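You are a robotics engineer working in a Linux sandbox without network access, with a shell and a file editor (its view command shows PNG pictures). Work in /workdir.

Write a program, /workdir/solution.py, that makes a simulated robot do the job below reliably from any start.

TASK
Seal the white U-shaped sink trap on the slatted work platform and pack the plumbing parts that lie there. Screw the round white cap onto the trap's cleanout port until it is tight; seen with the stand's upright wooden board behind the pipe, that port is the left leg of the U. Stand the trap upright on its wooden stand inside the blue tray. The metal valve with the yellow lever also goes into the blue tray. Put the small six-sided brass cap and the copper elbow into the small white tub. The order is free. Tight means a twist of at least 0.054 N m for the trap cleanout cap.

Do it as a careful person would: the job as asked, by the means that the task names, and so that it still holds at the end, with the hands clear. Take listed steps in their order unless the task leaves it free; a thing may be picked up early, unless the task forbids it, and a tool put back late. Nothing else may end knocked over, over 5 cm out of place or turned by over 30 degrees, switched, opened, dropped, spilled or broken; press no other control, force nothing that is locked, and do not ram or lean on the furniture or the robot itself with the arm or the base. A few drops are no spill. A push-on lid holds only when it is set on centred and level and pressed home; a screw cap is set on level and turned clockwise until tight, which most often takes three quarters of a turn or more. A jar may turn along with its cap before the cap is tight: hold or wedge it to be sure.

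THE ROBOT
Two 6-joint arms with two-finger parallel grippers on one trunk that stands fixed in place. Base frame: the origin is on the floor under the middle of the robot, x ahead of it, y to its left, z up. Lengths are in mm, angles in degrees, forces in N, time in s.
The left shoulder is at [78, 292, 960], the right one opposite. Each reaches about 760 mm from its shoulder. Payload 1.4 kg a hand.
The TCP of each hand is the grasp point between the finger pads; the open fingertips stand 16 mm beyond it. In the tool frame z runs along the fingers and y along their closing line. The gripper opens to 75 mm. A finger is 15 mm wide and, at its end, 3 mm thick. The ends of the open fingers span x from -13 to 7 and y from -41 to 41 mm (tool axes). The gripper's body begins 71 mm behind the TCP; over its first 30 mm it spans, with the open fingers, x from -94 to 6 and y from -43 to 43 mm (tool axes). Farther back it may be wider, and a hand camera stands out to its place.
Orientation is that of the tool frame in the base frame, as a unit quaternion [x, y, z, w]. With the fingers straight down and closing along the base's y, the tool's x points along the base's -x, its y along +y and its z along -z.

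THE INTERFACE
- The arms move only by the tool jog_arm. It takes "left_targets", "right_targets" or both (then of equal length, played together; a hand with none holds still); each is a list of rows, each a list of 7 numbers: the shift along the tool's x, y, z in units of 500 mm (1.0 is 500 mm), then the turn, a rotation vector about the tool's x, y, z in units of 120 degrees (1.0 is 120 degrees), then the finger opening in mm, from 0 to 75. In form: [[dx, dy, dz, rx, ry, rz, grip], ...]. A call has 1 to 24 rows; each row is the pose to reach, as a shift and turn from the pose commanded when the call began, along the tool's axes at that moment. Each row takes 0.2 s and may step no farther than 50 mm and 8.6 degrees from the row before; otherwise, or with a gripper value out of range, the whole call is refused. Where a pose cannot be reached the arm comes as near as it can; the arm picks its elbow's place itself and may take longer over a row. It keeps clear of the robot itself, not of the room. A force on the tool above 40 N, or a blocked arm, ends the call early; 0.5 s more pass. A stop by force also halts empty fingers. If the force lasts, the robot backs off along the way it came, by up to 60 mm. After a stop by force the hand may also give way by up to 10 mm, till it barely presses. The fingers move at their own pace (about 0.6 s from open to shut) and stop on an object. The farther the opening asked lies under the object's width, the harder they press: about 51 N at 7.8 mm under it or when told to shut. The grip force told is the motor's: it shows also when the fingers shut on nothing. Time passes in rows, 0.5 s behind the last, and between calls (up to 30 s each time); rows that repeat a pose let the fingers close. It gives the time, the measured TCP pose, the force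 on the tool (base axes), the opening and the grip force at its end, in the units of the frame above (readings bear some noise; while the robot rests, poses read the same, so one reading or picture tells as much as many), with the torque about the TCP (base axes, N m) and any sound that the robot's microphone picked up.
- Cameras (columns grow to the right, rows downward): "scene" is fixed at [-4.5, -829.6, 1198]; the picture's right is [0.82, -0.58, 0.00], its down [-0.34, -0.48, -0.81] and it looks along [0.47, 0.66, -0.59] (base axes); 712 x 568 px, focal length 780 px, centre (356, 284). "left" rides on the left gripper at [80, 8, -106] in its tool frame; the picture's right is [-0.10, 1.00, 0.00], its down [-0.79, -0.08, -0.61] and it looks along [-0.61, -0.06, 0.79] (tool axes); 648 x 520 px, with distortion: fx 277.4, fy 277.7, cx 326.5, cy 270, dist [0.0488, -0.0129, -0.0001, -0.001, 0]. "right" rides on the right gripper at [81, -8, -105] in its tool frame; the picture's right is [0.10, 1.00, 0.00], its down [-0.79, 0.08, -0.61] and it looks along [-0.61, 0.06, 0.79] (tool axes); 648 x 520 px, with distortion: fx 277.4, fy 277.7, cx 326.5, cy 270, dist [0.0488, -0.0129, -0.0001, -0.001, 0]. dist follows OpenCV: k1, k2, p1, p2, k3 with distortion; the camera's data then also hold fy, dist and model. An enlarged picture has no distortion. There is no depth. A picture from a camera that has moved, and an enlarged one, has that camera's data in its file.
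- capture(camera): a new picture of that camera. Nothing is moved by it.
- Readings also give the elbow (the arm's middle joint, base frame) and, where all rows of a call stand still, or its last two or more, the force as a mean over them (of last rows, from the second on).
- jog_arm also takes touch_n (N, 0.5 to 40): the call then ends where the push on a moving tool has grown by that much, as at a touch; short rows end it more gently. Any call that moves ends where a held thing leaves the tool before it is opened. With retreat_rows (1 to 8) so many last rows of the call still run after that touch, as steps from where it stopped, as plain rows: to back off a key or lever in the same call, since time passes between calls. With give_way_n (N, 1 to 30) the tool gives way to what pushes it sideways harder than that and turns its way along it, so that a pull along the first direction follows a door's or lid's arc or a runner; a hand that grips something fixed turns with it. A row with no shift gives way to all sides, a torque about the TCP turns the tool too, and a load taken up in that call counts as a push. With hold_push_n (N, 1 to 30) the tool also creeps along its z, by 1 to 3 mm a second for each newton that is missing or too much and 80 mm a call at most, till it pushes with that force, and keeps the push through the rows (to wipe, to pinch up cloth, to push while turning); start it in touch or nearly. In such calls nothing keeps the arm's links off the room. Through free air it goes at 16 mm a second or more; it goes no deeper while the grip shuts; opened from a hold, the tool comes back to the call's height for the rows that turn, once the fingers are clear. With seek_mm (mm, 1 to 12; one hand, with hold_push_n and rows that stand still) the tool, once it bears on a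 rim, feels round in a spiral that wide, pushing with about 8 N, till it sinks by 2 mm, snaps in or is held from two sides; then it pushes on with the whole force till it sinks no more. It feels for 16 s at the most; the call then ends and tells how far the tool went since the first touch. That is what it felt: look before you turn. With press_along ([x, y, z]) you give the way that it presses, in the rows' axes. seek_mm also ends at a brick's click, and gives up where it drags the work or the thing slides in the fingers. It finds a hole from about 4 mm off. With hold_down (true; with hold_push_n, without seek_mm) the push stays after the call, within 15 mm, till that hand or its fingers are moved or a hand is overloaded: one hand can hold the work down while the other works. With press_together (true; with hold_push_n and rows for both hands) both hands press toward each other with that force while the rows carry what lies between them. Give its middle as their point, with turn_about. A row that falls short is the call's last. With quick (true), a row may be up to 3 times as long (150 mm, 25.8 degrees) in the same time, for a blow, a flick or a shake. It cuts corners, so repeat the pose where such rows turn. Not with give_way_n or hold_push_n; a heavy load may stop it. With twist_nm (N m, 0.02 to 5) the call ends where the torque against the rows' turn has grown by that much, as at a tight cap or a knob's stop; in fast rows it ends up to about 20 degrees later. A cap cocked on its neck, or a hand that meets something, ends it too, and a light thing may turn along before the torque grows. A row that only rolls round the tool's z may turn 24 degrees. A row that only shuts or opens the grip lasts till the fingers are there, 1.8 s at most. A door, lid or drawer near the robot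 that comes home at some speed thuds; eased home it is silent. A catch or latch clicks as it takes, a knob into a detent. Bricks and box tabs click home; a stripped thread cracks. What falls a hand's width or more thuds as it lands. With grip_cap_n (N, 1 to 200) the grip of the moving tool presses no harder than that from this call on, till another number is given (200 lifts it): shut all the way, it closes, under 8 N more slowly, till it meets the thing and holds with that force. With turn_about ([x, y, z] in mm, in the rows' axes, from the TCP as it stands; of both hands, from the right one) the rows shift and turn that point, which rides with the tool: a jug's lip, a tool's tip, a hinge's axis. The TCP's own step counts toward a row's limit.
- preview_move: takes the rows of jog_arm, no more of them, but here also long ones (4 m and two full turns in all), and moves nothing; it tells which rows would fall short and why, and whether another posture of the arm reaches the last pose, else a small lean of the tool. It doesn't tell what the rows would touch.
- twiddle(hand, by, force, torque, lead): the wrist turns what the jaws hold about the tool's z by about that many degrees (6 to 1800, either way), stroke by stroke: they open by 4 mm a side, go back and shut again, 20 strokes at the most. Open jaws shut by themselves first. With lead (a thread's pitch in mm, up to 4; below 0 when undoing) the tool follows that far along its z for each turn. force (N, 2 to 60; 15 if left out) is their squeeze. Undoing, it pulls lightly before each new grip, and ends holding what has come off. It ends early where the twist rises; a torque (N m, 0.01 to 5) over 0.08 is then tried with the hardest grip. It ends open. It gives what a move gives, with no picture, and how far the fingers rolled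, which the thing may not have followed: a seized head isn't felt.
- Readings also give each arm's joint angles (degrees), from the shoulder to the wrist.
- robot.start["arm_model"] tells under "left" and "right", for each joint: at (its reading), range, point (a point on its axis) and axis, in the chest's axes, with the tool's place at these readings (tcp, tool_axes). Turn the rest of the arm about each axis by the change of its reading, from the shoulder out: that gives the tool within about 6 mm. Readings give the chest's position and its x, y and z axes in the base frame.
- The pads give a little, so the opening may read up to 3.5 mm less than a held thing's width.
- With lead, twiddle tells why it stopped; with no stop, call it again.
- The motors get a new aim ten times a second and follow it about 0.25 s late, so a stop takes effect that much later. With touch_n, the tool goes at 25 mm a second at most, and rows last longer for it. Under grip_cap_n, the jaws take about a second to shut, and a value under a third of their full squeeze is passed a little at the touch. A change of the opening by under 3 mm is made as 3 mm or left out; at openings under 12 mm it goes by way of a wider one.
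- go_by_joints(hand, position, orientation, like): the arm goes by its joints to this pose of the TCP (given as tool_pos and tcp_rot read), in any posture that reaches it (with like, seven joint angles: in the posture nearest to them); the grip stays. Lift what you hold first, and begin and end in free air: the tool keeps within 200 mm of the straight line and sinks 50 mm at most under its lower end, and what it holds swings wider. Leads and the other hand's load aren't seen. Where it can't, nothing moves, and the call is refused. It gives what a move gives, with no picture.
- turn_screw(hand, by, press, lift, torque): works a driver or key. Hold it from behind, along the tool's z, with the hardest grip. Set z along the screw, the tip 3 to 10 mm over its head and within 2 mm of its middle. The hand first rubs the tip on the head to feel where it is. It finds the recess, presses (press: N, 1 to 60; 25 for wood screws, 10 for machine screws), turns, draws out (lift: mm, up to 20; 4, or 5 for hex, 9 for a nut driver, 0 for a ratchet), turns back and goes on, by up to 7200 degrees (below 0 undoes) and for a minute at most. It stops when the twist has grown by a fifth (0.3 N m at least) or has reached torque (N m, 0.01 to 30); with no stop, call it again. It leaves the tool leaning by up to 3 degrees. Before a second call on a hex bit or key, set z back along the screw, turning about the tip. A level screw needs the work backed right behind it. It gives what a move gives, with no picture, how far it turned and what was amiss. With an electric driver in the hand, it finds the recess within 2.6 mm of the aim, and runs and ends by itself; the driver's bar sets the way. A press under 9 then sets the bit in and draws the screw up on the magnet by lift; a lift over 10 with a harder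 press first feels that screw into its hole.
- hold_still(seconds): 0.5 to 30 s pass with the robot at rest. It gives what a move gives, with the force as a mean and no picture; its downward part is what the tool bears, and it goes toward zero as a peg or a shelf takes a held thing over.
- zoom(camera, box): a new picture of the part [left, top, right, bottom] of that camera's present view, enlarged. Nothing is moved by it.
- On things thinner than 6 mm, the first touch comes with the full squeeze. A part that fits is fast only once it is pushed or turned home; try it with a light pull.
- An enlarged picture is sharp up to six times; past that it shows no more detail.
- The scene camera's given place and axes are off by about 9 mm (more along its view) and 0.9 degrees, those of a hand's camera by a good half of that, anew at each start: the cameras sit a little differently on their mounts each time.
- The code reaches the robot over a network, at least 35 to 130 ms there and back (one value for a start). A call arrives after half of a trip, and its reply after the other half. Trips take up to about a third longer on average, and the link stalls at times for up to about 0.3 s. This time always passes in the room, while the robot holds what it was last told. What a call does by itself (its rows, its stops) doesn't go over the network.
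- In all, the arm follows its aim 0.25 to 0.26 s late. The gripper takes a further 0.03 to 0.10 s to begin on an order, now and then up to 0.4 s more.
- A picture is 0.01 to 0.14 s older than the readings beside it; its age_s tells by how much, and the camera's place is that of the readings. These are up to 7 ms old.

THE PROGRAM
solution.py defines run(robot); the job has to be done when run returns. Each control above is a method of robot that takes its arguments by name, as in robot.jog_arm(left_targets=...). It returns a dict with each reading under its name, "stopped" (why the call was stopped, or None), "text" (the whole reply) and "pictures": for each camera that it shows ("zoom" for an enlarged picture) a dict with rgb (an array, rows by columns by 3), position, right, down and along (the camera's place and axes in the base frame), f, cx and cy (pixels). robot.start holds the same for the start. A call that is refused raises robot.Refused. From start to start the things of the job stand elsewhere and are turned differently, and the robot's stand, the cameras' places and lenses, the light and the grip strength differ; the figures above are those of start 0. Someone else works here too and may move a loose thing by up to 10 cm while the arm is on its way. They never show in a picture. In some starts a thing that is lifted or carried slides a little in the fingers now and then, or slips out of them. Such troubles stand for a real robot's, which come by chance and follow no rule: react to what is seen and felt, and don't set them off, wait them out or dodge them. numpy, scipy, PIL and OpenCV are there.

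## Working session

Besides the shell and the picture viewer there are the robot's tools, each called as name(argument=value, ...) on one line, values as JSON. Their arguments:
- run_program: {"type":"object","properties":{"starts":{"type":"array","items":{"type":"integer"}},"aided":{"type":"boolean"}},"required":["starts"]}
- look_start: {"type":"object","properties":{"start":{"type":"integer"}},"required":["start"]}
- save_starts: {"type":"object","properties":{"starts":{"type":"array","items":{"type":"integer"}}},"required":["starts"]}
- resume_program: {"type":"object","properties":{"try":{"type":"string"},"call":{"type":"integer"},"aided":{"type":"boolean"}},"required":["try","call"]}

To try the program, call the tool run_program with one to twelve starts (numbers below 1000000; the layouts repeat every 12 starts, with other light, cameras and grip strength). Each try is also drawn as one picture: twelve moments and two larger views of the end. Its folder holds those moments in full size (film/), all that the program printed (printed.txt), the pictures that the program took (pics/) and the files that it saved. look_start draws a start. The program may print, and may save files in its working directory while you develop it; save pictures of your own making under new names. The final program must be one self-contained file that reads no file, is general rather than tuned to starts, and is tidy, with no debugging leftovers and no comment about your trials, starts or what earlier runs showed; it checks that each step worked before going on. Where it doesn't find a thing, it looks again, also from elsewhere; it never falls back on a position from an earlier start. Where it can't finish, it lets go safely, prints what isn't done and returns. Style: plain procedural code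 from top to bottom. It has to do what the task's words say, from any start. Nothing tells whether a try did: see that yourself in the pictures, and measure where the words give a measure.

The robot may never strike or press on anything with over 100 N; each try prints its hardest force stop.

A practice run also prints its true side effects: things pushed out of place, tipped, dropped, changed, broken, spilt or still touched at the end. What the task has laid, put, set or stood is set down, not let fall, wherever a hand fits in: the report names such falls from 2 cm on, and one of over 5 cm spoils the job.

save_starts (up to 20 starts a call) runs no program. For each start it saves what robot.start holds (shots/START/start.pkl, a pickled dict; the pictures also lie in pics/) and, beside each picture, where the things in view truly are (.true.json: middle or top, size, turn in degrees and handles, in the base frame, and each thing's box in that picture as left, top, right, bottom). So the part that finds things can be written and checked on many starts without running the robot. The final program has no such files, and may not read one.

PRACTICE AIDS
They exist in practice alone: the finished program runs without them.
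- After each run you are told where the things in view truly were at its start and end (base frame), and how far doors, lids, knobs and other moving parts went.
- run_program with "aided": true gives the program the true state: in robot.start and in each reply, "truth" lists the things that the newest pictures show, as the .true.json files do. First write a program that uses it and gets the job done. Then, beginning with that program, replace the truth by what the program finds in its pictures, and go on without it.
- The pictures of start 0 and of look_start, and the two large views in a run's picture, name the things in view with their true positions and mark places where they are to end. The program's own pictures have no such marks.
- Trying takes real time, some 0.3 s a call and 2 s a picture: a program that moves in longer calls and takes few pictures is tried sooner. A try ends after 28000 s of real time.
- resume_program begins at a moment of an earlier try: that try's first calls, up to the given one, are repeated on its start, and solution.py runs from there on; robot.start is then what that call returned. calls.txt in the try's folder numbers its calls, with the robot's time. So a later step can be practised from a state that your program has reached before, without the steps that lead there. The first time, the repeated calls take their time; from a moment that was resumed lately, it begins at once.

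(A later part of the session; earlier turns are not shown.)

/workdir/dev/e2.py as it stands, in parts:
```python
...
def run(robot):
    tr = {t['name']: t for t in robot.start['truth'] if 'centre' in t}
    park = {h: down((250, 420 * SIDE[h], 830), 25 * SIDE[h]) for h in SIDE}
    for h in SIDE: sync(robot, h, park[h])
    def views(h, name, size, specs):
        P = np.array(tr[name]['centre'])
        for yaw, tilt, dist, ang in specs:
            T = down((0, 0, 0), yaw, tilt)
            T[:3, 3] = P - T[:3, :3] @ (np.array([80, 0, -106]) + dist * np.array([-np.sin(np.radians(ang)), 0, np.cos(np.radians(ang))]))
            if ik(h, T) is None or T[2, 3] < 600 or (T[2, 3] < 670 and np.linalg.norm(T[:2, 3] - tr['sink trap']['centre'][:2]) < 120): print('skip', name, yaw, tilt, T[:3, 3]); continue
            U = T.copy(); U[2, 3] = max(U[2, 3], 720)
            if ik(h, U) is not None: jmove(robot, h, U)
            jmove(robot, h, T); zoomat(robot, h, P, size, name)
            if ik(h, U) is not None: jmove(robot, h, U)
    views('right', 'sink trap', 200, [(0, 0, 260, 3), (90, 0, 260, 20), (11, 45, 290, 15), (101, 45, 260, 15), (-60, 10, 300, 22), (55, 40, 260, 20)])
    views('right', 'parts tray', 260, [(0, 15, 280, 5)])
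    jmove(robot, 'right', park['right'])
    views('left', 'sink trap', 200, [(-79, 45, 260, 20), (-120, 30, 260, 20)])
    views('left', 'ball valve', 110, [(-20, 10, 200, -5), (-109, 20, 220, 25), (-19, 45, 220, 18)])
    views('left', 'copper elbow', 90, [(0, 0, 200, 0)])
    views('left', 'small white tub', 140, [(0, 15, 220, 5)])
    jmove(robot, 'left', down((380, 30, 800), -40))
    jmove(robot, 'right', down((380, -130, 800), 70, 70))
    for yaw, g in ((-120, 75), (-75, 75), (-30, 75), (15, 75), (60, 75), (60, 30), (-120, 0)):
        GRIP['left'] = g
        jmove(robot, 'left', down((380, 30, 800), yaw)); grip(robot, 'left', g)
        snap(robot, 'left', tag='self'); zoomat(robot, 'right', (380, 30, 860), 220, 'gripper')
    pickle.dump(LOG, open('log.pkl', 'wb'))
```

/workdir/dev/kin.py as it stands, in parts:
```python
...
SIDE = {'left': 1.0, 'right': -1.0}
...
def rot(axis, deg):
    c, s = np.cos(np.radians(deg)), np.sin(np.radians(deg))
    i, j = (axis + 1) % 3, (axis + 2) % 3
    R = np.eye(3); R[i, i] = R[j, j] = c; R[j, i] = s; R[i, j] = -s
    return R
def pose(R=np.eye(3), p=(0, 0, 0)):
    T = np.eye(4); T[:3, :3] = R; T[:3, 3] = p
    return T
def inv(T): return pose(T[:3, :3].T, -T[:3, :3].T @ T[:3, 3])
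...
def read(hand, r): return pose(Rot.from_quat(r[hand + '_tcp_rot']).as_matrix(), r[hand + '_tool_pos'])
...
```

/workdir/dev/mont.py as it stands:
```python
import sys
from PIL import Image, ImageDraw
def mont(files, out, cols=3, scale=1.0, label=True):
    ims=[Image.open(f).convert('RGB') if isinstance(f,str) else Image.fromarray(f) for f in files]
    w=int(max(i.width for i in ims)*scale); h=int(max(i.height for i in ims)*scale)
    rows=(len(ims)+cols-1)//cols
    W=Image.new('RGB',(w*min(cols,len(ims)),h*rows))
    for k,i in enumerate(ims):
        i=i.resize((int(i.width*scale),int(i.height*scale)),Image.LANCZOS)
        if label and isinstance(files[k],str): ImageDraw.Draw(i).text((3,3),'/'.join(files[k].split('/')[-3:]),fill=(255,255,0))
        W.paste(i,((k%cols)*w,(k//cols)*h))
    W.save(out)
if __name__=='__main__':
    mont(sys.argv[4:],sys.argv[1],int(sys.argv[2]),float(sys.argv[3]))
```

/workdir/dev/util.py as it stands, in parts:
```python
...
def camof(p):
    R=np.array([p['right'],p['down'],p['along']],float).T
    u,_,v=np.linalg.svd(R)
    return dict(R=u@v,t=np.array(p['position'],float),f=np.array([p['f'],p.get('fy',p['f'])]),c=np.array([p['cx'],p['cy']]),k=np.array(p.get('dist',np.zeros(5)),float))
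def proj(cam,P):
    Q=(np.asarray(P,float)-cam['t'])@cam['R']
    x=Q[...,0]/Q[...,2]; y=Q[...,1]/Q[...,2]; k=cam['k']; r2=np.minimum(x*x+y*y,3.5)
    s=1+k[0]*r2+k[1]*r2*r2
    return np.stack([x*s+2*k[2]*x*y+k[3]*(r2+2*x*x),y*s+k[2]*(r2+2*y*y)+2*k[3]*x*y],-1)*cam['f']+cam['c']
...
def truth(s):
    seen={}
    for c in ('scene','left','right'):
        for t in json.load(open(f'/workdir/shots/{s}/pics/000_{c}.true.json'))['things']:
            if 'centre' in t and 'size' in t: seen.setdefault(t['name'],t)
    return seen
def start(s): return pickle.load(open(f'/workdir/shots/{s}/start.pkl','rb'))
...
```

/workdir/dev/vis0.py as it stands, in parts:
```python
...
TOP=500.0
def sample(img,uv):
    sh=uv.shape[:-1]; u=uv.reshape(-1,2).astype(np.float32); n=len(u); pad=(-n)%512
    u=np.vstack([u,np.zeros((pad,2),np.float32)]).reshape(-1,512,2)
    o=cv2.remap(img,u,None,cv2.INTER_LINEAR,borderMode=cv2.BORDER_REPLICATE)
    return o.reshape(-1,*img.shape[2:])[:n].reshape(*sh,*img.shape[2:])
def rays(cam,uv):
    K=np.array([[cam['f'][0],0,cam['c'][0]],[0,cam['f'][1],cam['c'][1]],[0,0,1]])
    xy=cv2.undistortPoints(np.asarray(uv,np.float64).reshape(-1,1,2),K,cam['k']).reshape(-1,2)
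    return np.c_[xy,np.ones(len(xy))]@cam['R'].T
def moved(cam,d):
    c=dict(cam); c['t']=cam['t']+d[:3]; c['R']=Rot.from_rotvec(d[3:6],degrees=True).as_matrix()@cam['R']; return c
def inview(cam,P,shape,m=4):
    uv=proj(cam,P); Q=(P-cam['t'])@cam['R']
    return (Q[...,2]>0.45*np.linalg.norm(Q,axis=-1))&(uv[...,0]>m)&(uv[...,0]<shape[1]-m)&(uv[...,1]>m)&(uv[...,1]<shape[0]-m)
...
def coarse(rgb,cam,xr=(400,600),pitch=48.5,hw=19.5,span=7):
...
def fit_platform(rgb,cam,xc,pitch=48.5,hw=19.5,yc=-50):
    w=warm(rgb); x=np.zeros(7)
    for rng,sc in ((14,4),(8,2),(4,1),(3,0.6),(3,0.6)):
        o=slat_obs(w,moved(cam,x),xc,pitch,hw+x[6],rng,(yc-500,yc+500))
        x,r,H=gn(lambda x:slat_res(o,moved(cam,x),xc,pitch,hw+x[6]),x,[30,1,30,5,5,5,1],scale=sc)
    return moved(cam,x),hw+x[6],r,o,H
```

View /workdir/m.png

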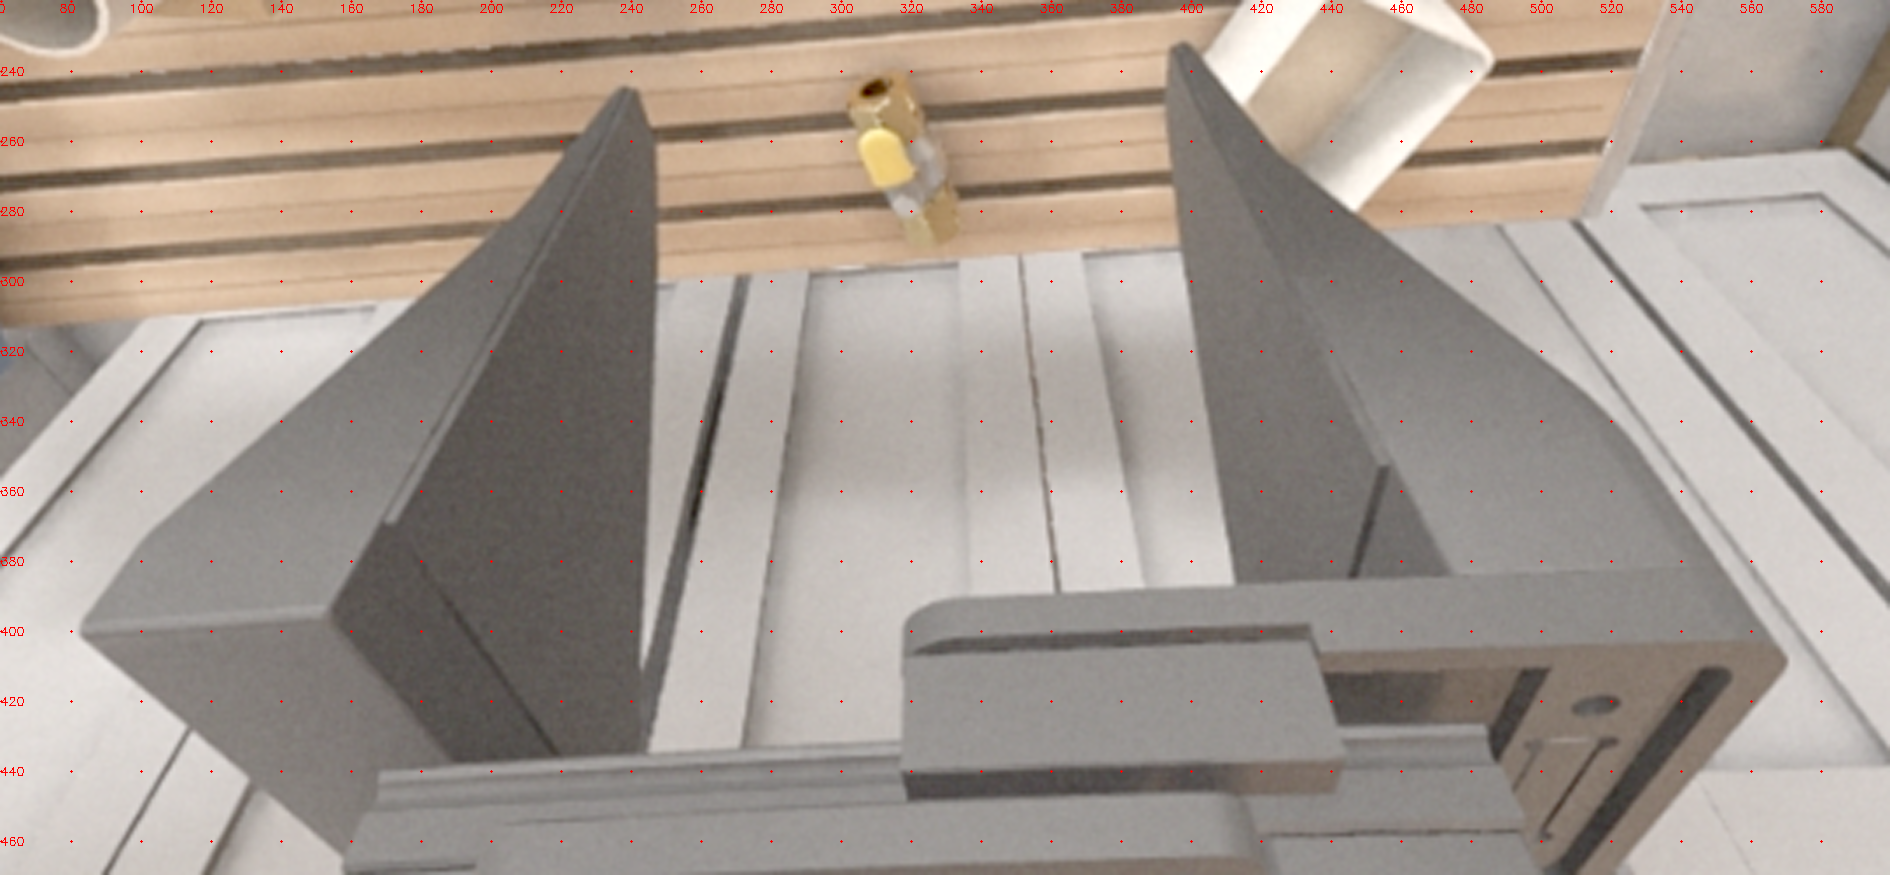

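View /workdir/m2.png

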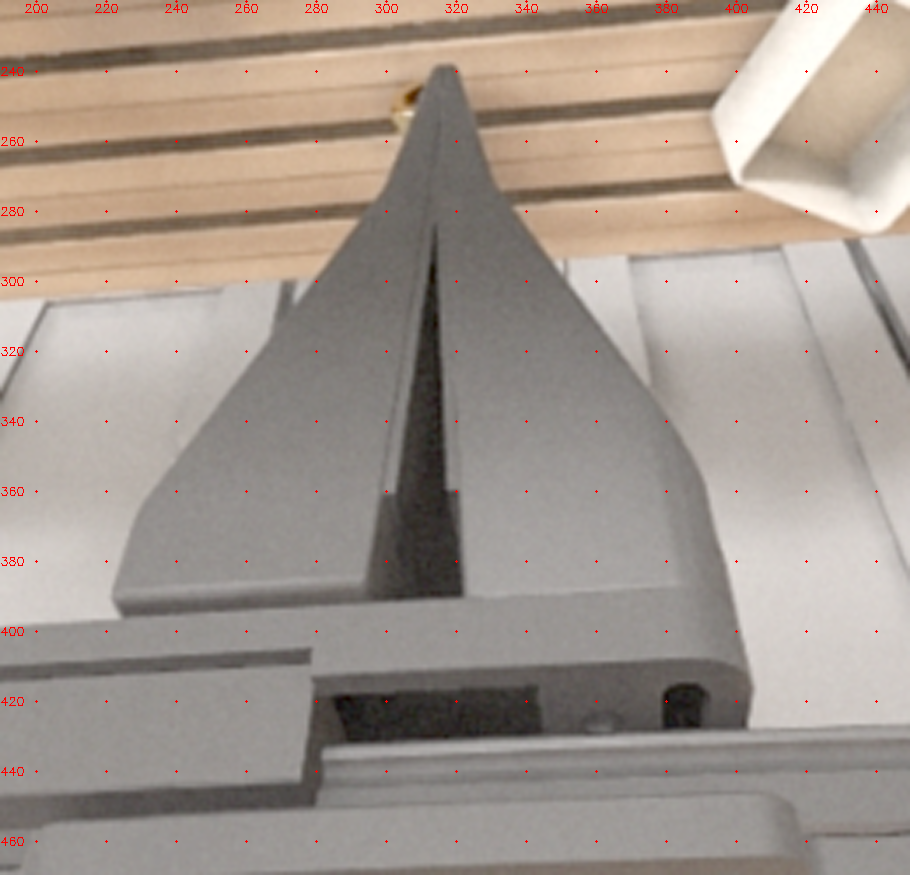

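```bash
cd /workdir; cat > dev/fing.py <<'EOF'
from vis0 import *
from scipy.optimize import least_squares
from scipy.sparse import lil_matrix
def toolcam(h,p,r):
    c=camof(p); C=inv(read(h,r))@pose(c['R'],c['t']); c['R']=C[:3,:3]; c['t']=C[:3,3]; return c
L=[l for l in pickle.load(open('runs/003_start3/log.pkl','rb')) if l['kind']=='pic' and l['tag'] and l['cam']=='left']
cam=toolcam('left',L[0]['pic'],L[0]['state'])
obs={'tip':[(-1,75,238.5,244.5),(1,75,398,231.5),(-1,0,314.5,238.2),(1,0,318.5,238)],
'knee':[(-1,75,207,282),(1,75,426,263),(-1,0,299,277),(1,0,332,274)],
'knee2':[(-1,75,103,371),(1,75,521,338),(-1,0,230,365),(1,0,388,350)],
'base':[(-1,75,82.5,400),(-1,0,222,390)],'basein':[(-1,75,154,397),(-1,0,294,389)],
'padend':[(-1,75,172,369),(1,75,455,353),(-1,0,302,360.5),(1,0,318,359.5)],
'back':[(-1,75,246,255),(1,75,393,245)]}
def f(x):
    c=moved(cam,x[:6]); r=[x[:3]/5,x[3:6]/0.5]
    for k,(n,o) in enumerate(obs.items()):
        P=x[6+3*k:9+3*k]
        for s,g,u,v in o: r.append(proj(c,[P[0],s*(P[1]+g/2),P[2]])-[u,v])
    r.append([x[8]-16,(x[-2])*2]); return np.concatenate(r)
s=least_squares(f,np.r_[np.zeros(6),np.tile([0,5,-10],len(obs))])
print(s.x[:6],np.abs(s.fun).max())
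for k,n in enumerate(obs): print(n,s.x[6+3*k:9+3*k])
c=moved(cam,s.x[:6])
for u,v,sg in ((242.5,410,-1),(247,290,-1),(413,386,1),(398,290,1)):
    d=rays(c,[[u,v]])[0]; print(c['t']+d*(sg*37.5-c['t'][1])/d[1])
EOF
python3 dev/fing.py
```

```text
[ 0.    2.67  3.95 -0.47  0.05 -0.23] 5.502996117273483
tip [10.1   1.4  15.84]
knee [ 10.42   7.05 -12.92]
knee2 [ 12.36  22.5  -52.91]
base [ 12.36  23.02 -61.72]
basein [ 11.68   3.82 -62.25]
padend [ 12.2    2.48 -54.55]
back [ 1.81  0.28 17.66]
[-41.32 -37.5  -40.27]
[-10.5  -37.5    5.08]
[-34.09  37.5  -38.01]
[-11.35  37.5   -2.61]
```

```bash
cd /workdir; cat > dev/fing2.py <<'EOF'
from vis0 import *
import glob
def toolcam(h,p,r):
    c=camof(p); C=inv(read(h,r))@pose(c['R'],c['t']); c['R']=C[:3,:3]; c['t']=C[:3,3]; return c
groups=[]
for s in range(20):
    d=start(s)
    for h in SIDE:
        g=[(d['pictures'][h]['rgb'],d[h+'_opening'])]
        if s in (0,3):
            g+=[(l['pic']['rgb'],l['state'][h+'_opening']) for l in pickle.load(open(f'runs/003_start{s}/log.pkl','rb')) if l['kind']=='pic' and l['tag'] and l['cam']==h]
        groups.append((toolcam(h,d['pictures'][h],d),[(cv2.GaussianBlur(np.log(a.astype(np.float32).mean(2)+10),(0,0),0.6),b) for a,b in g]))
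X0=np.array([[8,22.3,-52],[7,7,-13],[7,2.8,16],[7,0,16],[-2,0,16],[-13,0,0],[-24,0,-16],[-40,0,-37]],float)
SEG=[(0,1,14),(1,2,12),(2,3,2),(3,4,3),(4,5,5),(5,6,5),(6,7,6)]
def pts(X,g):
    P=[];D=[];S=[]
    for s in (-1,1):
        for a,b,n in SEG:
            if g<20 and a>=3: continue
            t=(0.1+0.8*(np.arange(n)+.5)/n)[:,None]; m=np.array([1,s,1])
            P.append((X[a]+(X[b]-X[a])*t+[0,g/2,0])*m); D.append(np.tile((X[b]-X[a])*m/np.linalg.norm(X[b]-X[a]),(n,1))); S.append(np.full(n,s))
    return np.vstack(P),np.vstack(D),np.concatenate(S)
def normals(c,P,D,S):
    uv=proj(c,P); t=proj(c,P+D*0.1)-uv; n=t@[[0,1],[-1,0]]/np.linalg.norm(t,axis=1)[:,None]*S[:,None]; return uv,n
def search(im,uv,n,rng):
    st=np.linspace(-rng,rng,25); q=uv[:,None]+st[None,:,None]*n[:,None]
    g=sample(im,q+0.7*n[:,None])-sample(im,q-0.7*n[:,None]); i=g.argmax(1); r=np.arange(len(i)); ii=np.clip(i,1,23)
    a,b,c=g[r,ii-1],g[r,ii],g[r,ii+1]
    off=st[ii]+(st[1]-st[0])*np.clip(0.5*(a-c)/np.minimum(a-2*b+c,-1e-6),-1,1)
    return uv+off[:,None]*n,(i==ii)&(b>0.12)
M=[]
for c,g in groups:
    im,op=g[0]; P,D,S=pts(X0,op); uv,n=normals(c,P,D,S)
    G=np.stack(np.meshgrid(*[np.arange(-14,14.1,1.5)]*3),-1).reshape(-1,3)
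    q=proj(c,P[None]-G[:,None]); sc=np.clip(sample(im,q+2.5*n)-sample(im,q-2.5*n),-0.5,0.5).mean(1)
    M.append(np.r_[G[sc.argmax()],0,0,0])
M=np.array(M); X=X0.copy()
for rng,scl in ((6,2),(4,1),(3,0.6),(2.5,0.5),(2.5,0.4)):
    O=[]
    for (c,g),m in zip(groups,M):
        o=[]
        for im,op in g:
            uv,n=normals(moved(c,m),*pts(X,op)); q,ok=search(im,uv,n,rng); o.append((op,q,n,ok))
        O.append(o)
    def res(k,m,X): 
        c=moved(groups[k][0],m); return np.concatenate([np.einsum('ij,ij->i',proj(c,pts(X,op)[0])-q,n)[ok] for op,q,n,ok in O[k]])
    for it in range(3):
        N=24+6*len(M); H=np.zeros((N,N)); b=np.zeros(N); R=[]
        for k,m in enumerate(M):
            r=res(k,m,X); J=np.stack([res(k,m,X+1e-3*e.reshape(8,3))-r for e in np.eye(24)]+[res(k,m+1e-3*e,X)-r for e in np.eye(6)],1)/1e-3
            w=4/(1+(r/scl)**2)**2; idx=np.r_[0:24,24+6*k:30+6*k]; H[np.ix_(idx,idx)]+=J.T@(J*w[:,None]); b[idx]+=J.T@(w*r); R.append(r)
        sx=np.full((8,3),3.0); sx[[0,1,5,6,7],2]=0.3; sx[3:5,1]=0.1; sx[2,1]=1
        pr=1/np.r_[sx.ravel(),np.tile([4,4,4,.4,.4,.4],len(M))]**2
        dx=-np.linalg.solve(H+np.diag(pr),b+pr*np.r_[(X-X0).ravel(),M.ravel()]); X+=dx[:24].reshape(8,3); M+=dx[24:].reshape(-1,6)
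    R=np.concatenate(R); print(len(R),np.median(np.abs(R)),np.percentile(np.abs(R),90))
print(X); print(M[:12]); print(M.mean(0),M.std(0),M[::2].mean(0),M[1::2].mean(0),np.abs(M).max(0))
EOF
python3 dev/fing2.py
```

```text
4159 0.16999529546958148 1.3617059433462517
4089 0.13981089673803176 0.7030654083689423
4010 0.13325115995221398 0.5829285190959256
3975 0.1365885674287747 0.5501944629702461
3977 0.1301773157698021 0.5578838504366845
[[  9.42  21.86 -52.  ]
 [  8.68   6.38 -13.35]
 [  8.18   1.89  14.12]
 [  6.27  -0.03  15.53]
 [ -3.97  -0.04  15.37]
 [-16.38  -0.22   0.08]
 [-30.33   0.68 -15.95]
 [-47.52   1.6  -36.94]]
[[  0.41   0.72  -1.28  -0.05  -0.43  -0.73]
 [ -3.56  -1.28  -4.93   0.26   0.2    0.07]
 [  9.61  -6.08   2.6   -0.03  -0.56  -0.  ]
 [  2.58  -0.45   0.63   0.12  -0.14  -0.04]
 [  5.44   0.26   3.74  -0.2    0.03  -0.18]
 [ -2.03   2.79  -4.62   0.05   0.21  -0.24]
 [ -3.73   2.09   3.3   -0.34   0.39  -0.45]
 [  3.19  -3.11   2.57  -0.46   0.59  -0.39]
 [ -1.12  -3.38   0.83  -0.36  -0.28  -0.05]
 [  3.32  -0.72  -0.49   0.38   0.01  -0.16]
 [  6.56   3.3  -11.41  -0.13  -0.04  -0.28]
 [  1.22  -1.32  -5.06   0.15   0.05   0.04]]
[ 0.7  -0.04  0.84 -0.07  0.02 -0.14] [6.27 3.14 6.56 0.27 0.27 0.24] [ 0.46 -0.04  1.06 -0.12 -0.06 -0.19] [ 0.93 -0.03  0.61 -0.03  0.09 -0.08] [14.48  7.85 15.31  0.74  0.59  0.73]
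```

```bash
cd /workdir; cat > dev/mod0.py <<'EOF'
from vis0 import *
from scipy.spatial import ConvexHull
def box(x0,x1,y0,y1,z0,z1): return np.array([[x,y,z] for x in (x0,x1) for y in (y0,y1) for z in (z0,z1)],float)
def prism(n,r,z0,z1,at=(0,0),phase=0,r1=None):
    a=np.radians(phase+360*np.arange(n)/n)
    return np.vstack([np.c_[at[0]+q*np.cos(a),at[1]+q*np.sin(a),np.full(n,z)] for q,z in ((r,z0),(r1 or r,z1))])
def solid(V):
    h=ConvexHull(V); E=[];N=[]
    for i,nb in enumerate(h.neighbors):
        for k,j in enumerate(nb):
            if j>i and h.equations[i,:3]@h.equations[j,:3]<0.9999: E.append(np.delete(h.simplices[i],k)); N.append((i,j))
    return dict(V=V,E=np.array(E),F=h.equations[np.array(N)],planes=np.unique(h.equations.round(4),axis=0))
def hidden(parts,eye,P,tol=0.4):
    out=np.zeros(len(P),bool)
    for p in parts:
        a=P@p['planes'][:,:3].T+p['planes'][:,3]+tol; b=p['planes'][:,:3]@eye+p['planes'][:,3]+tol
        t=a/np.where(np.abs(a-b)<1e-9,1e-9,a-b)
        lo=np.where(a>b,t,0).max(1).clip(0); hi=np.where(a<=b,t,1).min(1)
        out|=lo<hi
    return out
def edges(parts,eye,step=3.0):
    o=[]
    for k,p in enumerate(parts):
        fr=p['F'][...,:3]@eye+p['F'][...,3]>0; sil=fr[:,0]!=fr[:,1]
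        cr=fr.all(1)&(np.einsum('ij,ij->i',p['F'][:,0,:3],p['F'][:,1,:3])<0.5)
        for e,s in zip(p['E'][sil|cr],sil[sil|cr]):
            n=max(1,int(np.linalg.norm(p['V'][e[0]]-p['V'][e[1]])/step))
            o+=[(k,e[0],e[1],(i+.5)/n,s) for i in range(n)]
    o=np.array(o); return o[~hidden(parts,eye,locate([p['V'] for p in parts],o)[0])]
def locate(Vs,o):
    off=np.cumsum([0]+[len(v) for v in Vs])[o[:,0].astype(int)]; V=np.vstack(Vs)
    A,B=V[off+o[:,1].astype(int)],V[off+o[:,2].astype(int)]
    return A+(B-A)*o[:,3:4],(B-A)/np.linalg.norm(B-A,axis=1)[:,None]
def place(x,y,yaw,z=TOP): return pose(rot(2,yaw),(x,y,z))
def app(T,P): return P@T[:3,:3].T+T[:3,3]
def draw(im,cam,Vs,T,col=(255,0,0),s=1,step=1.5):
    parts=[solid(v) for v in Vs]; o=edges(parts,app(inv(T),cam['t']),step)
    for u,v in (proj(cam,app(T,locate(Vs,o)[0]))+.5)*s-.5:
        if abs(u)<5000 and abs(v)<5000: cv2.circle(im,(int(u*16),int(v*16)),8,col,-1,cv2.LINE_AA,4)
    return im
def rrect(a,b,r,z0,z1):
    t=np.radians(np.arange(0,91,30)); Q=np.c_[a-r+r*np.cos(t),b-r+r*np.sin(t)]
    return np.array([[sx*x,sy*y,z] for sx in (-1,1) for sy in (-1,1) for x,y in Q for z in (z0,z1)])
def alongx(V,z): return V[:,[2,0,1]]+[0,0,z]
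def alongy(V,z): return V[:,[0,2,1]]+[0,0,z]
def trap(g):
    L,R=(g['lx'],g['py']),(g['rx'],g['py'])
    return [box(g['bx0'],g['bx1'],g['by0'],g['by1'],0,g['bz']),box(g['wx0'],g['wx1'],g['wy0'],g['wy1'],g['bz'],g['wz']),
      prism(24,g['lr'],g['lz0'],g['lz1'],L),prism(24,g['rr'],g['rz0'],g['rz1'],R),
      prism(24,g['li'],g['lz1']-.2,g['lz1']+.05,L),prism(24,g['ri'],g['rz1']-.2,g['rz1']+.05,R),
      prism(16,g['pr'],g['cz1'],g['lz0'],L),prism(16,g['pr'],g['cz1'],g['rz0'],R),
      box(L[0]-g['cw'],L[0]+g['cw'],g['cy0'],g['wy0'],g['cz0'],g['cz1']),box(R[0]-g['cw'],R[0]+g['cw'],g['cy0'],g['wy0'],g['cz0'],g['cz1'])]
TRAP=dict(bx0=-77.5,bx1=52.5,by0=-50,by1=50,bz=10,wx0=-32,wx1=77.5,wy0=25,wy1=35,wz=85,lx=-7,rx=50,py=2,lr=22,rr=22,lz0=90,lz1=130,rz0=92,rz1=122,li=19,ri=19,pr=20,cz0=66,cz1=74,cw=25,cy0=-24)
def valve(g):
    a=np.linspace(-1,1,9)[1:-1]
    ball=np.vstack([prism(16,g['br']*np.sqrt(1-t*t),t*g['bl'],t*g['bl'])[:16] for t in a])
    return [alongx(prism(6,g['hr'],s*g['h0'],s*g['h1'],phase=30),g['az']) for s in (-1,1)]+[alongx(ball,g['az']),prism(12,g['sr'],30,g['sz']),prism(6,g['nr'],g['sz'],g['nz']),rrect((g['l1']-g['l0'])/2,g['lw'],4,g['lz0'],g['lz1'])+[(g['l0']+g['l1'])/2,0,0]]
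VALVE=dict(hr=15.5,h0=18,h1=42.5,az=17,br=17,bl=24,sr=7,sz=46,nr=5.5,nz=53,l0=16,l1=42,lw=7,lz0=48,lz1=54)
def elbow(g):
    c=g['c']; R=g['R']; ring=prism(16,g['r'],0,0)[:16]
    def sec(a): return np.c_[c-R+(R+ring[:,0])*np.cos(a),c-R+(R+ring[:,0])*np.sin(a),g['z']+ring[:,1]]
    A=np.radians([0,30,60,90]); S=[sec(A[0])*[1,0,1]+[0,g['s0'],0]]+[sec(a) for a in A]+[sec(A[-1])*[0,1,1]+[g['s0'],0,0]]
    return [alongx(prism(16,g['sr'],g['s0'],g['s1']),g['z'])+[0,c,0],alongy(prism(16,g['sr'],g['s0'],g['s1']),g['z'])+[c,0,0]]+[np.vstack(p) for p in zip(S,S[1:])]
ELBOW=dict(c=11.5,R=16,r=11,z=12.5,sr=12.5,s0=-10,s1=-24)
def tub(g): return [rrect(g['a'],g['b'],g['r'],0,g['h']),rrect(g['a']-g['w'],g['b']-g['w'],max(g['r']-g['w'],1),g['h']-.2,g['h']+.05)]
TUB=dict(a=50,b=40,r=8,h=50,w=3); TRAY=dict(a=120,b=80,r=10,h=60,w=3)
def cap(g): return [prism(8,g['r'],0,g['h'],phase=g['ph'])]
def brass(g): return [prism(6,g['r'],0,g['h'],phase=g['ph'])]
CAP=dict(r=27,h=18,ph=0); BRASS=dict(r=15,h=20,ph=0)
MODELS={'sink trap':(trap,TRAP),'ball valve':(valve,VALVE),'copper elbow':(elbow,ELBOW),'small white tub':(tub,TUB),'parts tray':(tub,TRAY),'trap cleanout cap':(cap,CAP),'brass test cap':(brass,BRASS)}
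EOF
cat > dev/t2.py <<'EOF'
from mod0 import *
from mont import mont
tr=truth(0); pc=tr['work platform']['centre']
def cal(p):
    cam=camof(p); c1,xc,sc=coarse(p['rgb'],cam,xr=(470,530)); c1['t']=c1['t']+[pc[0]-xc,0,0]
    return fit_platform(p['rgb'],c1,pc[0],yc=pc[1])[0]
V=[]
L=[l for l in pickle.load(open('runs/004_start0/log.pkl','rb')) if l['kind']=='pic']
for a,b in zip(L,L[1:]):
    if b['tag'].endswith('zoom') and 'gripper' not in b['tag']:
        c=cal(a['pic']); z=camof(b['pic']); z['R']=c['R']; z['t']=c['t']; V.append((b['pic']['rgb'],z))
c=cal(start(0)['pictures']['scene'])
P=[list(r['pictures'].values())[0] for r in pickle.load(open('runs/002_start0/log.pkl','rb')) if r['pictures']]
for p in P[2:6]:
    z=camof(p); z['R']=c['R']; z['t']=c['t']; V.append((p['rgb'],z))
pickle.dump(V,open('dev/zooms.pkl','wb'))
o=[]
for im,c in V:
    im=im.copy()
    for n,(f,g) in MODELS.items(): draw(im,c,f(g),place(*tr[n]['centre'][:2],tr[n]['yaw']))
    o.append(im)
mont([o[i] for i in (0,1,2,7,8,9,10,6)],'m.png',4,0.7)
EOF
python3 dev/t2.py
```

```text
(no output)
```

View /workdir/m.png

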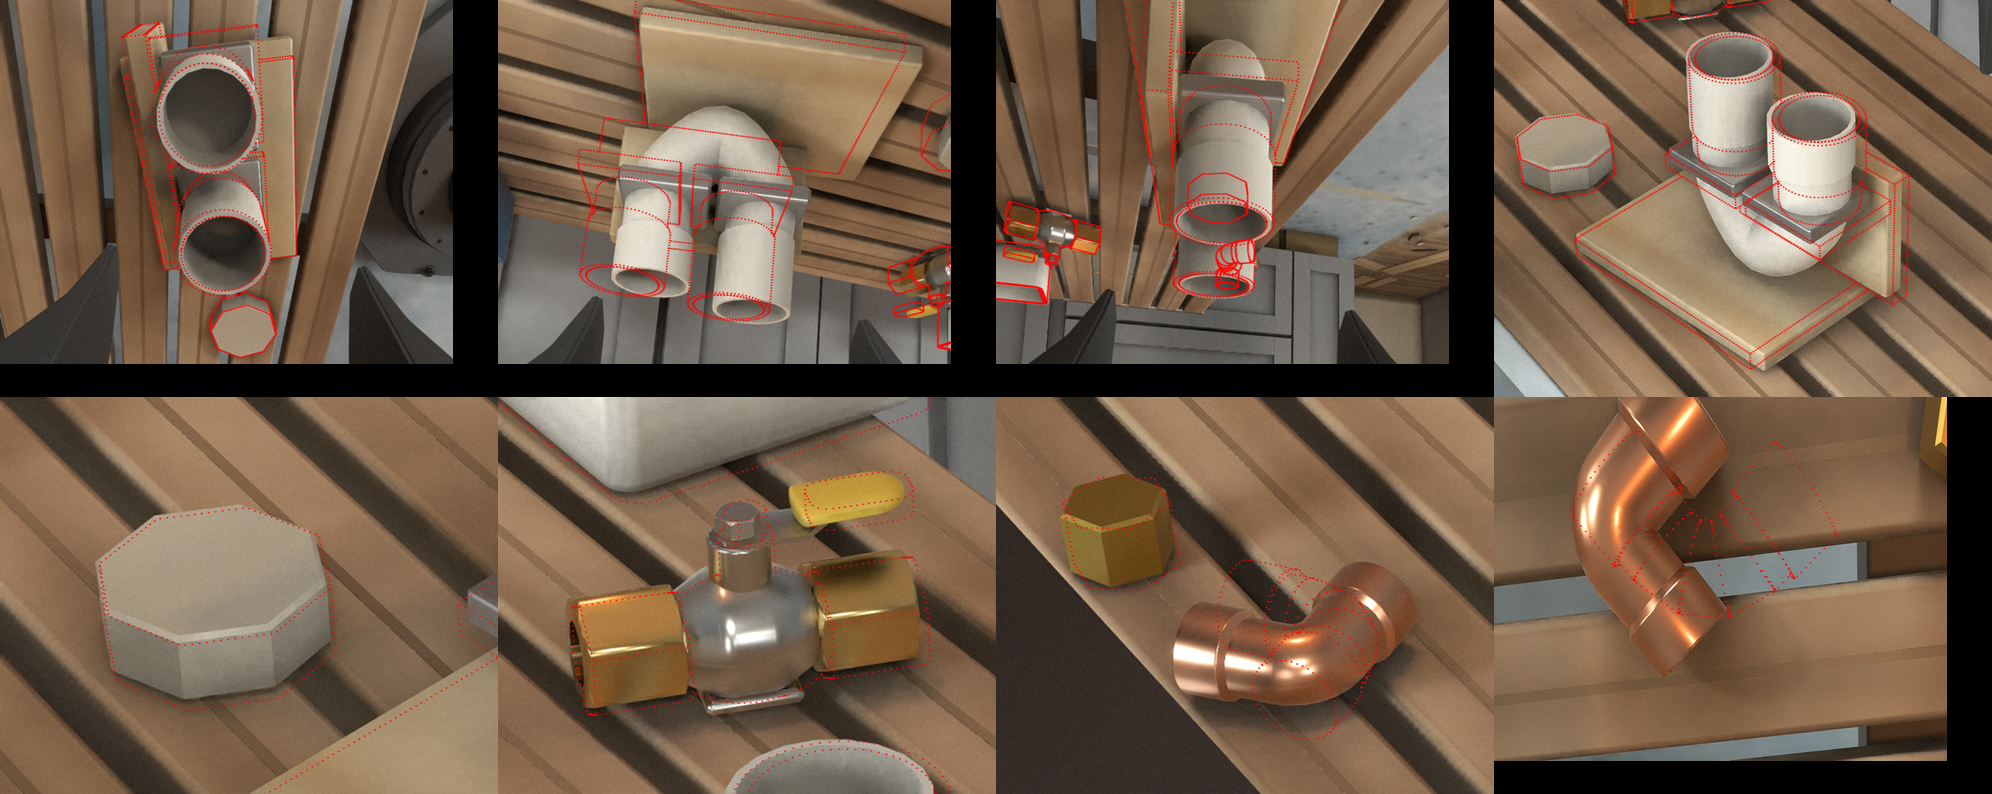

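```bash
cd /workdir; cat > dev/t3.py <<'EOF'
from mod0 import *
from mont import mont
tr=truth(0); V=pickle.load(open('dev/zooms.pkl','rb'))
def prep(rgb,s): return cv2.GaussianBlur(rgb.astype(np.float32),(0,0),s)
def nrm(c,P,D):
    uv=proj(c,P); t=proj(c,P+D*0.1)-uv; return uv,t@[[0,1],[-1,0]]/np.linalg.norm(t,axis=1)[:,None]
def search(im,uv,n,rng):
    st=np.linspace(-rng,rng,31); q=uv[:,None]+st[None,:,None]*n[:,None]
    g=np.linalg.norm(sample(im,q+0.8*n[:,None])-sample(im,q-0.8*n[:,None]),axis=-1); i=(np.minimum(g,25+0.1*g)*np.exp(-0.5*(st/rng*1.5)**2)).argmax(1); r=np.arange(len(i))
    for _ in range(4):
        i=np.clip(i,1,29); i=i+np.where(g[r,i+1]>g[r,i],1,np.where(g[r,i-1]>g[r,i],-1,0))
    ii=np.clip(i,1,29); a,b,c=g[r,ii-1],g[r,ii],g[r,ii+1]
    off=st[ii]+(st[1]-st[0])*np.clip(0.5*(a-c)/np.minimum(a-2*b+c,-1e-6),-1,1)
    return uv+off[:,None]*n,(i==ii)&(b>5)
def fit(name,views,dyaw=0,fixed=(),over={},sig=2.0):
    f,g=MODELS[name]; g={**g,**over}; keys=[k for k in g if k not in fixed]
    T=place(*tr[name]['centre'][:2],tr[name]['yaw']+dyaw); ims=[prep(V[i][0],1.0) for i in views]; cams=[V[i][1] for i in views]; M=[]
    for im,c in zip(ims,cams):
        o=edges([solid(v) for v in f(g)],app(inv(T),c['t']),2); P,D=locate(f(g),o); P=app(T,P); D=D@T[:3,:3].T
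        ok=inview(c,P,im.shape); P,D=P[ok],D[ok]; uv,n=nrm(c,P,D)
        G=np.array([[x,y,0] for x in np.arange(-3,3.1,.5) for y in np.arange(-20,20,.5)]); q=proj(c,P[None]-G[:,None])
        sc=np.minimum(np.linalg.norm(sample(im,q+2*n)-sample(im,q-2*n),axis=-1),30).mean(1); M.append(np.r_[G[sc.argmax()],0,0,0])
    x=np.r_[[g[k] for k in keys],np.ravel(M)]; x0=np.r_[x[:len(keys)],np.zeros(6*len(M))]
    S=np.r_[np.full(len(keys),sig),np.tile([1.5,20,1,.15,.15,.2],len(M))]
    for mm in (4,3,2,1.5,1,1,0.8):
        gg={**g,**dict(zip(keys,x))}; O=[]
        for k,(im,c) in enumerate(zip(ims,cams)):
            c=moved(c,x[len(keys)+6*k:]); o=edges([solid(v) for v in f(gg)],app(inv(T),c['t']),1.5); P,D=locate(f(gg),o); P=app(T,P)
            uv,n=nrm(c,P,D@T[:3,:3].T); px=c['f'][0]/np.linalg.norm(c['t']-T[:3,3]); q,ok=search(im,uv,n,max(mm*px,2.5)); ok&=inview(c,P,im.shape); O.append((o[ok],q[ok],n[ok]/px))
        def res(x):
            Vs=f({**g,**dict(zip(keys,x))})
            return np.concatenate([np.einsum('ij,ij->i',proj(moved(c,x[len(keys)+6*k:]),app(T,locate(Vs,o)[0]))-q,n) for k,(c,(o,q,n)) in enumerate(zip(cams,O))])
        x,r,H=gn(res,x,S,3,mm/2,x0)
    gg={**g,**dict(zip(keys,x))}
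    print(name,{k:round(float(v),1) for k,v in gg.items()},np.median(np.abs(r)).round(2)); print(x[len(keys):].reshape(-1,6))
    return [draw(V[i][0].copy(),moved(V[i][1],x[len(keys)+6*k:]),f(gg),T,step=2.5) for k,i in enumerate(views)]
if __name__=='__main__':
    o=fit('sink trap',[0,1,2,3,7],fixed=('lz1',),over=dict(bx1=54,wx1=77,cz0=70,cz1=78,lz0=90,rz0=96,lx=-7,rx=48,rz1=124))
    o+=fit('ball valve',[5,9],fixed=('h1',))
    o+=fit('copper elbow',[6,10],dyaw=-90,fixed=('z','s1'))
    o+=fit('trap cleanout cap',[0,7,8],fixed=('h',))[2:]
    o+=fit('brass test cap',[10],fixed=('h',),over=dict(ph=0))
    mont(o,'m.png',4,0.7)
EOF
python3 dev/t3.py
```

```text
sink trap {'bx0': -77.3, 'bx1': 54.7, 'by0': -48.5, 'by1': 51.5, 'bz': 10.0, 'wx0': -34.2, 'wx1': 77.7, 'wy0': 24.4, 'wy1': 34.5, 'wz': 83.9, 'lx': -6.9, 'rx': 48.6, 'py': 1.4, 'lr': 21.1, 'rr': 20.9, 'lz0': 89.7, 'lz1': 130.0, 'rz0': 94.6, 'rz1': 121.5, 'li': 18.9, 'ri': 18.7, 'pr': 19.1, 'cz0': 68.6, 'cz1': 75.7, 'cw': 24.1, 'cy0': -22.4} 0.2
[[ -0.77  -0.42   0.04   0.05  -0.24  -0.2 ]
 [ -1.43 -12.91   0.53   0.08   0.12  -0.1 ]
 [  0.95  -5.5    0.23   0.06  -0.06  -0.15]
 [  0.93 -13.86   0.41   0.08   0.04  -0.17]
 [ -1.26 -11.72   1.6    0.21   0.03   0.1 ]]
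ball valve {'hr': 15.7, 'h0': 17.5, 'h1': 42.5, 'az': 17.8, 'br': 17.5, 'bl': 23.5, 'sr': 8.0, 'sz': 46.3, 'nr': 5.8, 'nz': 51.3, 'l0': 13.9, 'l1': 41.9, 'lw': 8.6, 'lz0': 49.4, 'lz1': 51.8} 0.15
[[-0.17 12.25  0.21 -0.   -0.01  0.  ]
 [-0.2  -5.9   0.16  0.08  0.02  0.02]]
copper elbow {'c': 11.2, 'R': 14.9, 'r': 11.9, 'z': 12.5, 'sr': 12.5, 's0': -11.2, 's1': -24.0} 0.21
[[ 0.33 12.11 -0.14 -0.   -0.02 -0.07]
 [-0.09 -1.59  0.03  0.01  0.03 -0.04]]
trap cleanout cap {'r': 27.0, 'h': 18.0, 'ph': 0.0} 0.12
[[-0.03  0.72  0.08 -0.    0.01  0.  ]
 [ 0.17 -0.27 -0.03 -0.03  0.01 -0.04]
 [ 0.06 -1.4   0.06  0.    0.01 -0.02]]
brass test cap {'r': 15.5, 'h': 20.0, 'ph': 0.1} 0.18
[[ 0.03 -2.17  0.01  0.   -0.01 -0.01]]
```

View /workdir/m.png

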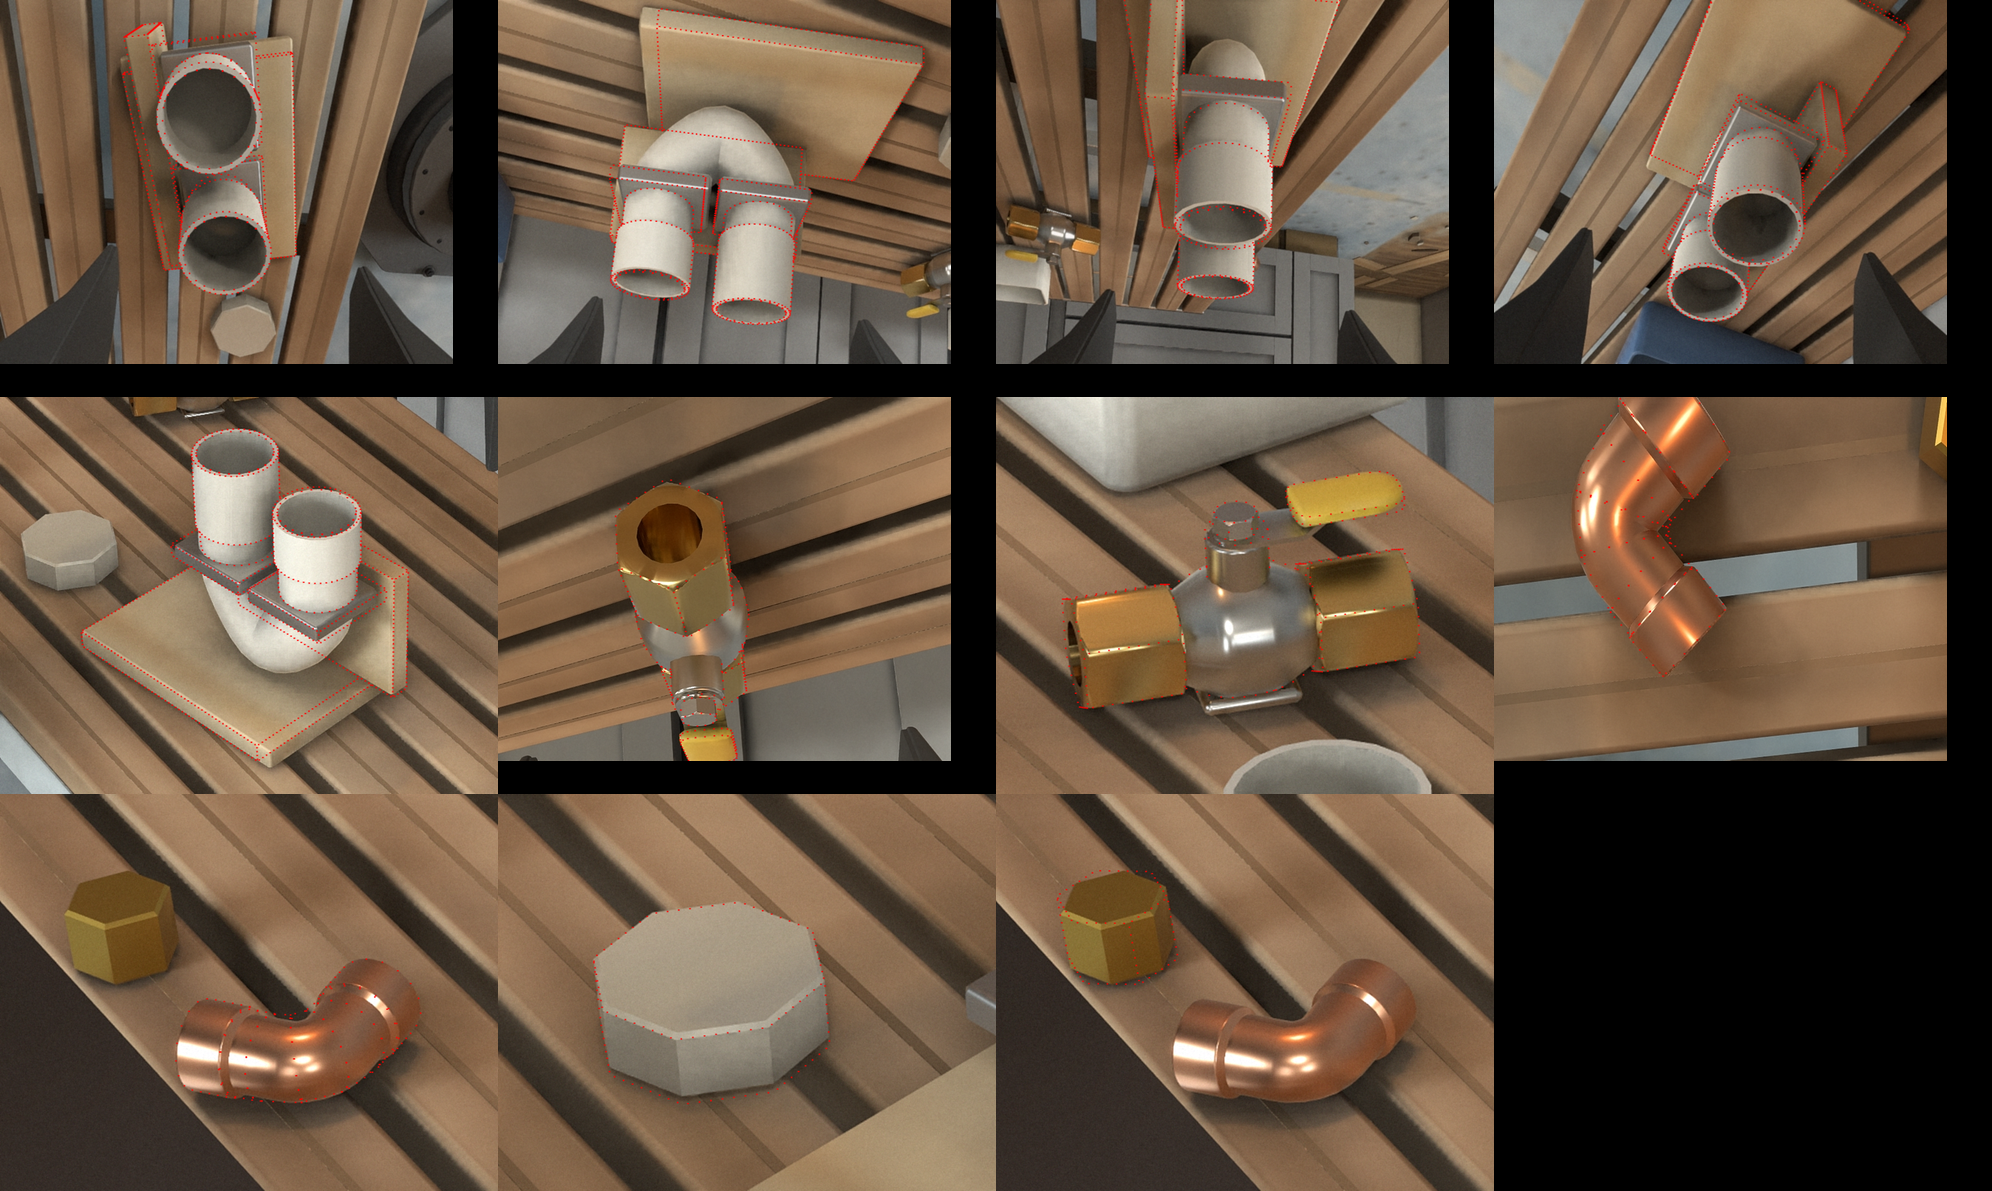

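```bash
cd /workdir; cat > dev/t4.py <<'EOF'
from t3 import *
import t3
o=fit('sink trap',[0,1,2,3,7],fixed=('lz1','bx0','by0'),over=dict(bx1=62.5,wx0=-35,wx1=77.5,wy0=23,wy1=33,wz=84,cz0=68.5,cz1=75.5,lz0=90,rz0=95,lx=-7.5,rx=47.5,rz1=122,py=0,lr=21,rr=21,pr=19,cw=24,cy0=-24))
o+=fit('brass test cap',[10],fixed=('h',),over=dict(ph=30))
pc=tr['work platform']['centre']
def cal(p):
    cam=camof(p); c1,xc,sc=coarse(p['rgb'],cam,xr=(470,530)); c1['t']=c1['t']+[pc[0]-xc,0,0]
    return fit_platform(p['rgb'],c1,pc[0],yc=pc[1])[0]
L=[l for l in pickle.load(open('runs/003_start0/log.pkl','rb')) if l['kind']=='pic']
n=len(V)
for i in (1,2,5,6,19,20): V.append((L[i]['pic']['rgb'],cal(L[i]['pic'])))
V.append((start(0)['pictures']['scene']['rgb'],cal(start(0)['pictures']['scene'])))
o+=fit('small white tub',[n,n+1,n+2,n+3,n+6],fixed=('h',))[1:3]
o+=fit('parts tray',[n+4,n+6,4],fixed=('h',))
mont([o[i] for i in (0,1,5,6,7,8,9,10)],'m.png',4,0.7)
EOF
python3 dev/t4.py
```

```text
sink trap {'bx0': -77.5, 'bx1': 63.0, 'by0': -50.0, 'by1': 50.2, 'bz': 10.0, 'wx0': -36.9, 'wx1': 78.0, 'wy0': 22.7, 'wy1': 32.6, 'wz': 83.7, 'lx': -7.0, 'rx': 48.4, 'py': 0.3, 'lr': 21.2, 'rr': 21.2, 'lz0': 89.6, 'lz1': 130.0, 'rz0': 94.5, 'rz1': 119.8, 'li': 18.9, 'ri': 18.9, 'pr': 19.0, 'cz0': 66.5, 'cz1': 74.9, 'cw': 23.1, 'cy0': -22.2} 0.17
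[[ -1.57  -0.98   0.4    0.09  -0.12  -0.24]
 [ -2.83 -13.2    0.62   0.12   0.15  -0.1 ]
 [ -1.03  -4.28   0.16  -0.02  -0.01  -0.26]
 [ -0.75 -11.69   0.91   0.1    0.02  -0.36]
 [ -2.43 -12.6    2.05   0.25   0.11   0.07]]
brass test cap {'r': 14.2, 'h': 20.0, 'ph': 30.0} 0.28
[[-0.03 -2.77  0.02  0.01  0.    0.01]]
small white tub {'a': 48.6, 'b': 38.5, 'r': 4.6, 'h': 50.0, 'w': 0.0} 0.3
[[ 0.16  6.95  1.06  0.05  0.    0.02]
 [ 0.14  6.54 -0.   -0.03 -0.03  0.13]
 [ 0.52 10.84  1.32  0.11  0.17 -0.16]
 [-0.13 -2.03 -0.57  0.14  0.   -0.04]
 [-0.05 -5.52  0.01 -0.02 -0.   -0.01]]
parts tray {'a': 118.6, 'b': 78.3, 'r': 4.4, 'h': 60.0, 'w': 0.0} 0.21
[[ -2.31  -1.97  -1.91   0.    -0.07   0.19]
 [  0.09 -12.98   1.33   0.14   0.02   0.37]
 [ -0.15  -2.85  -1.2   -0.06   0.21   0.14]]
```

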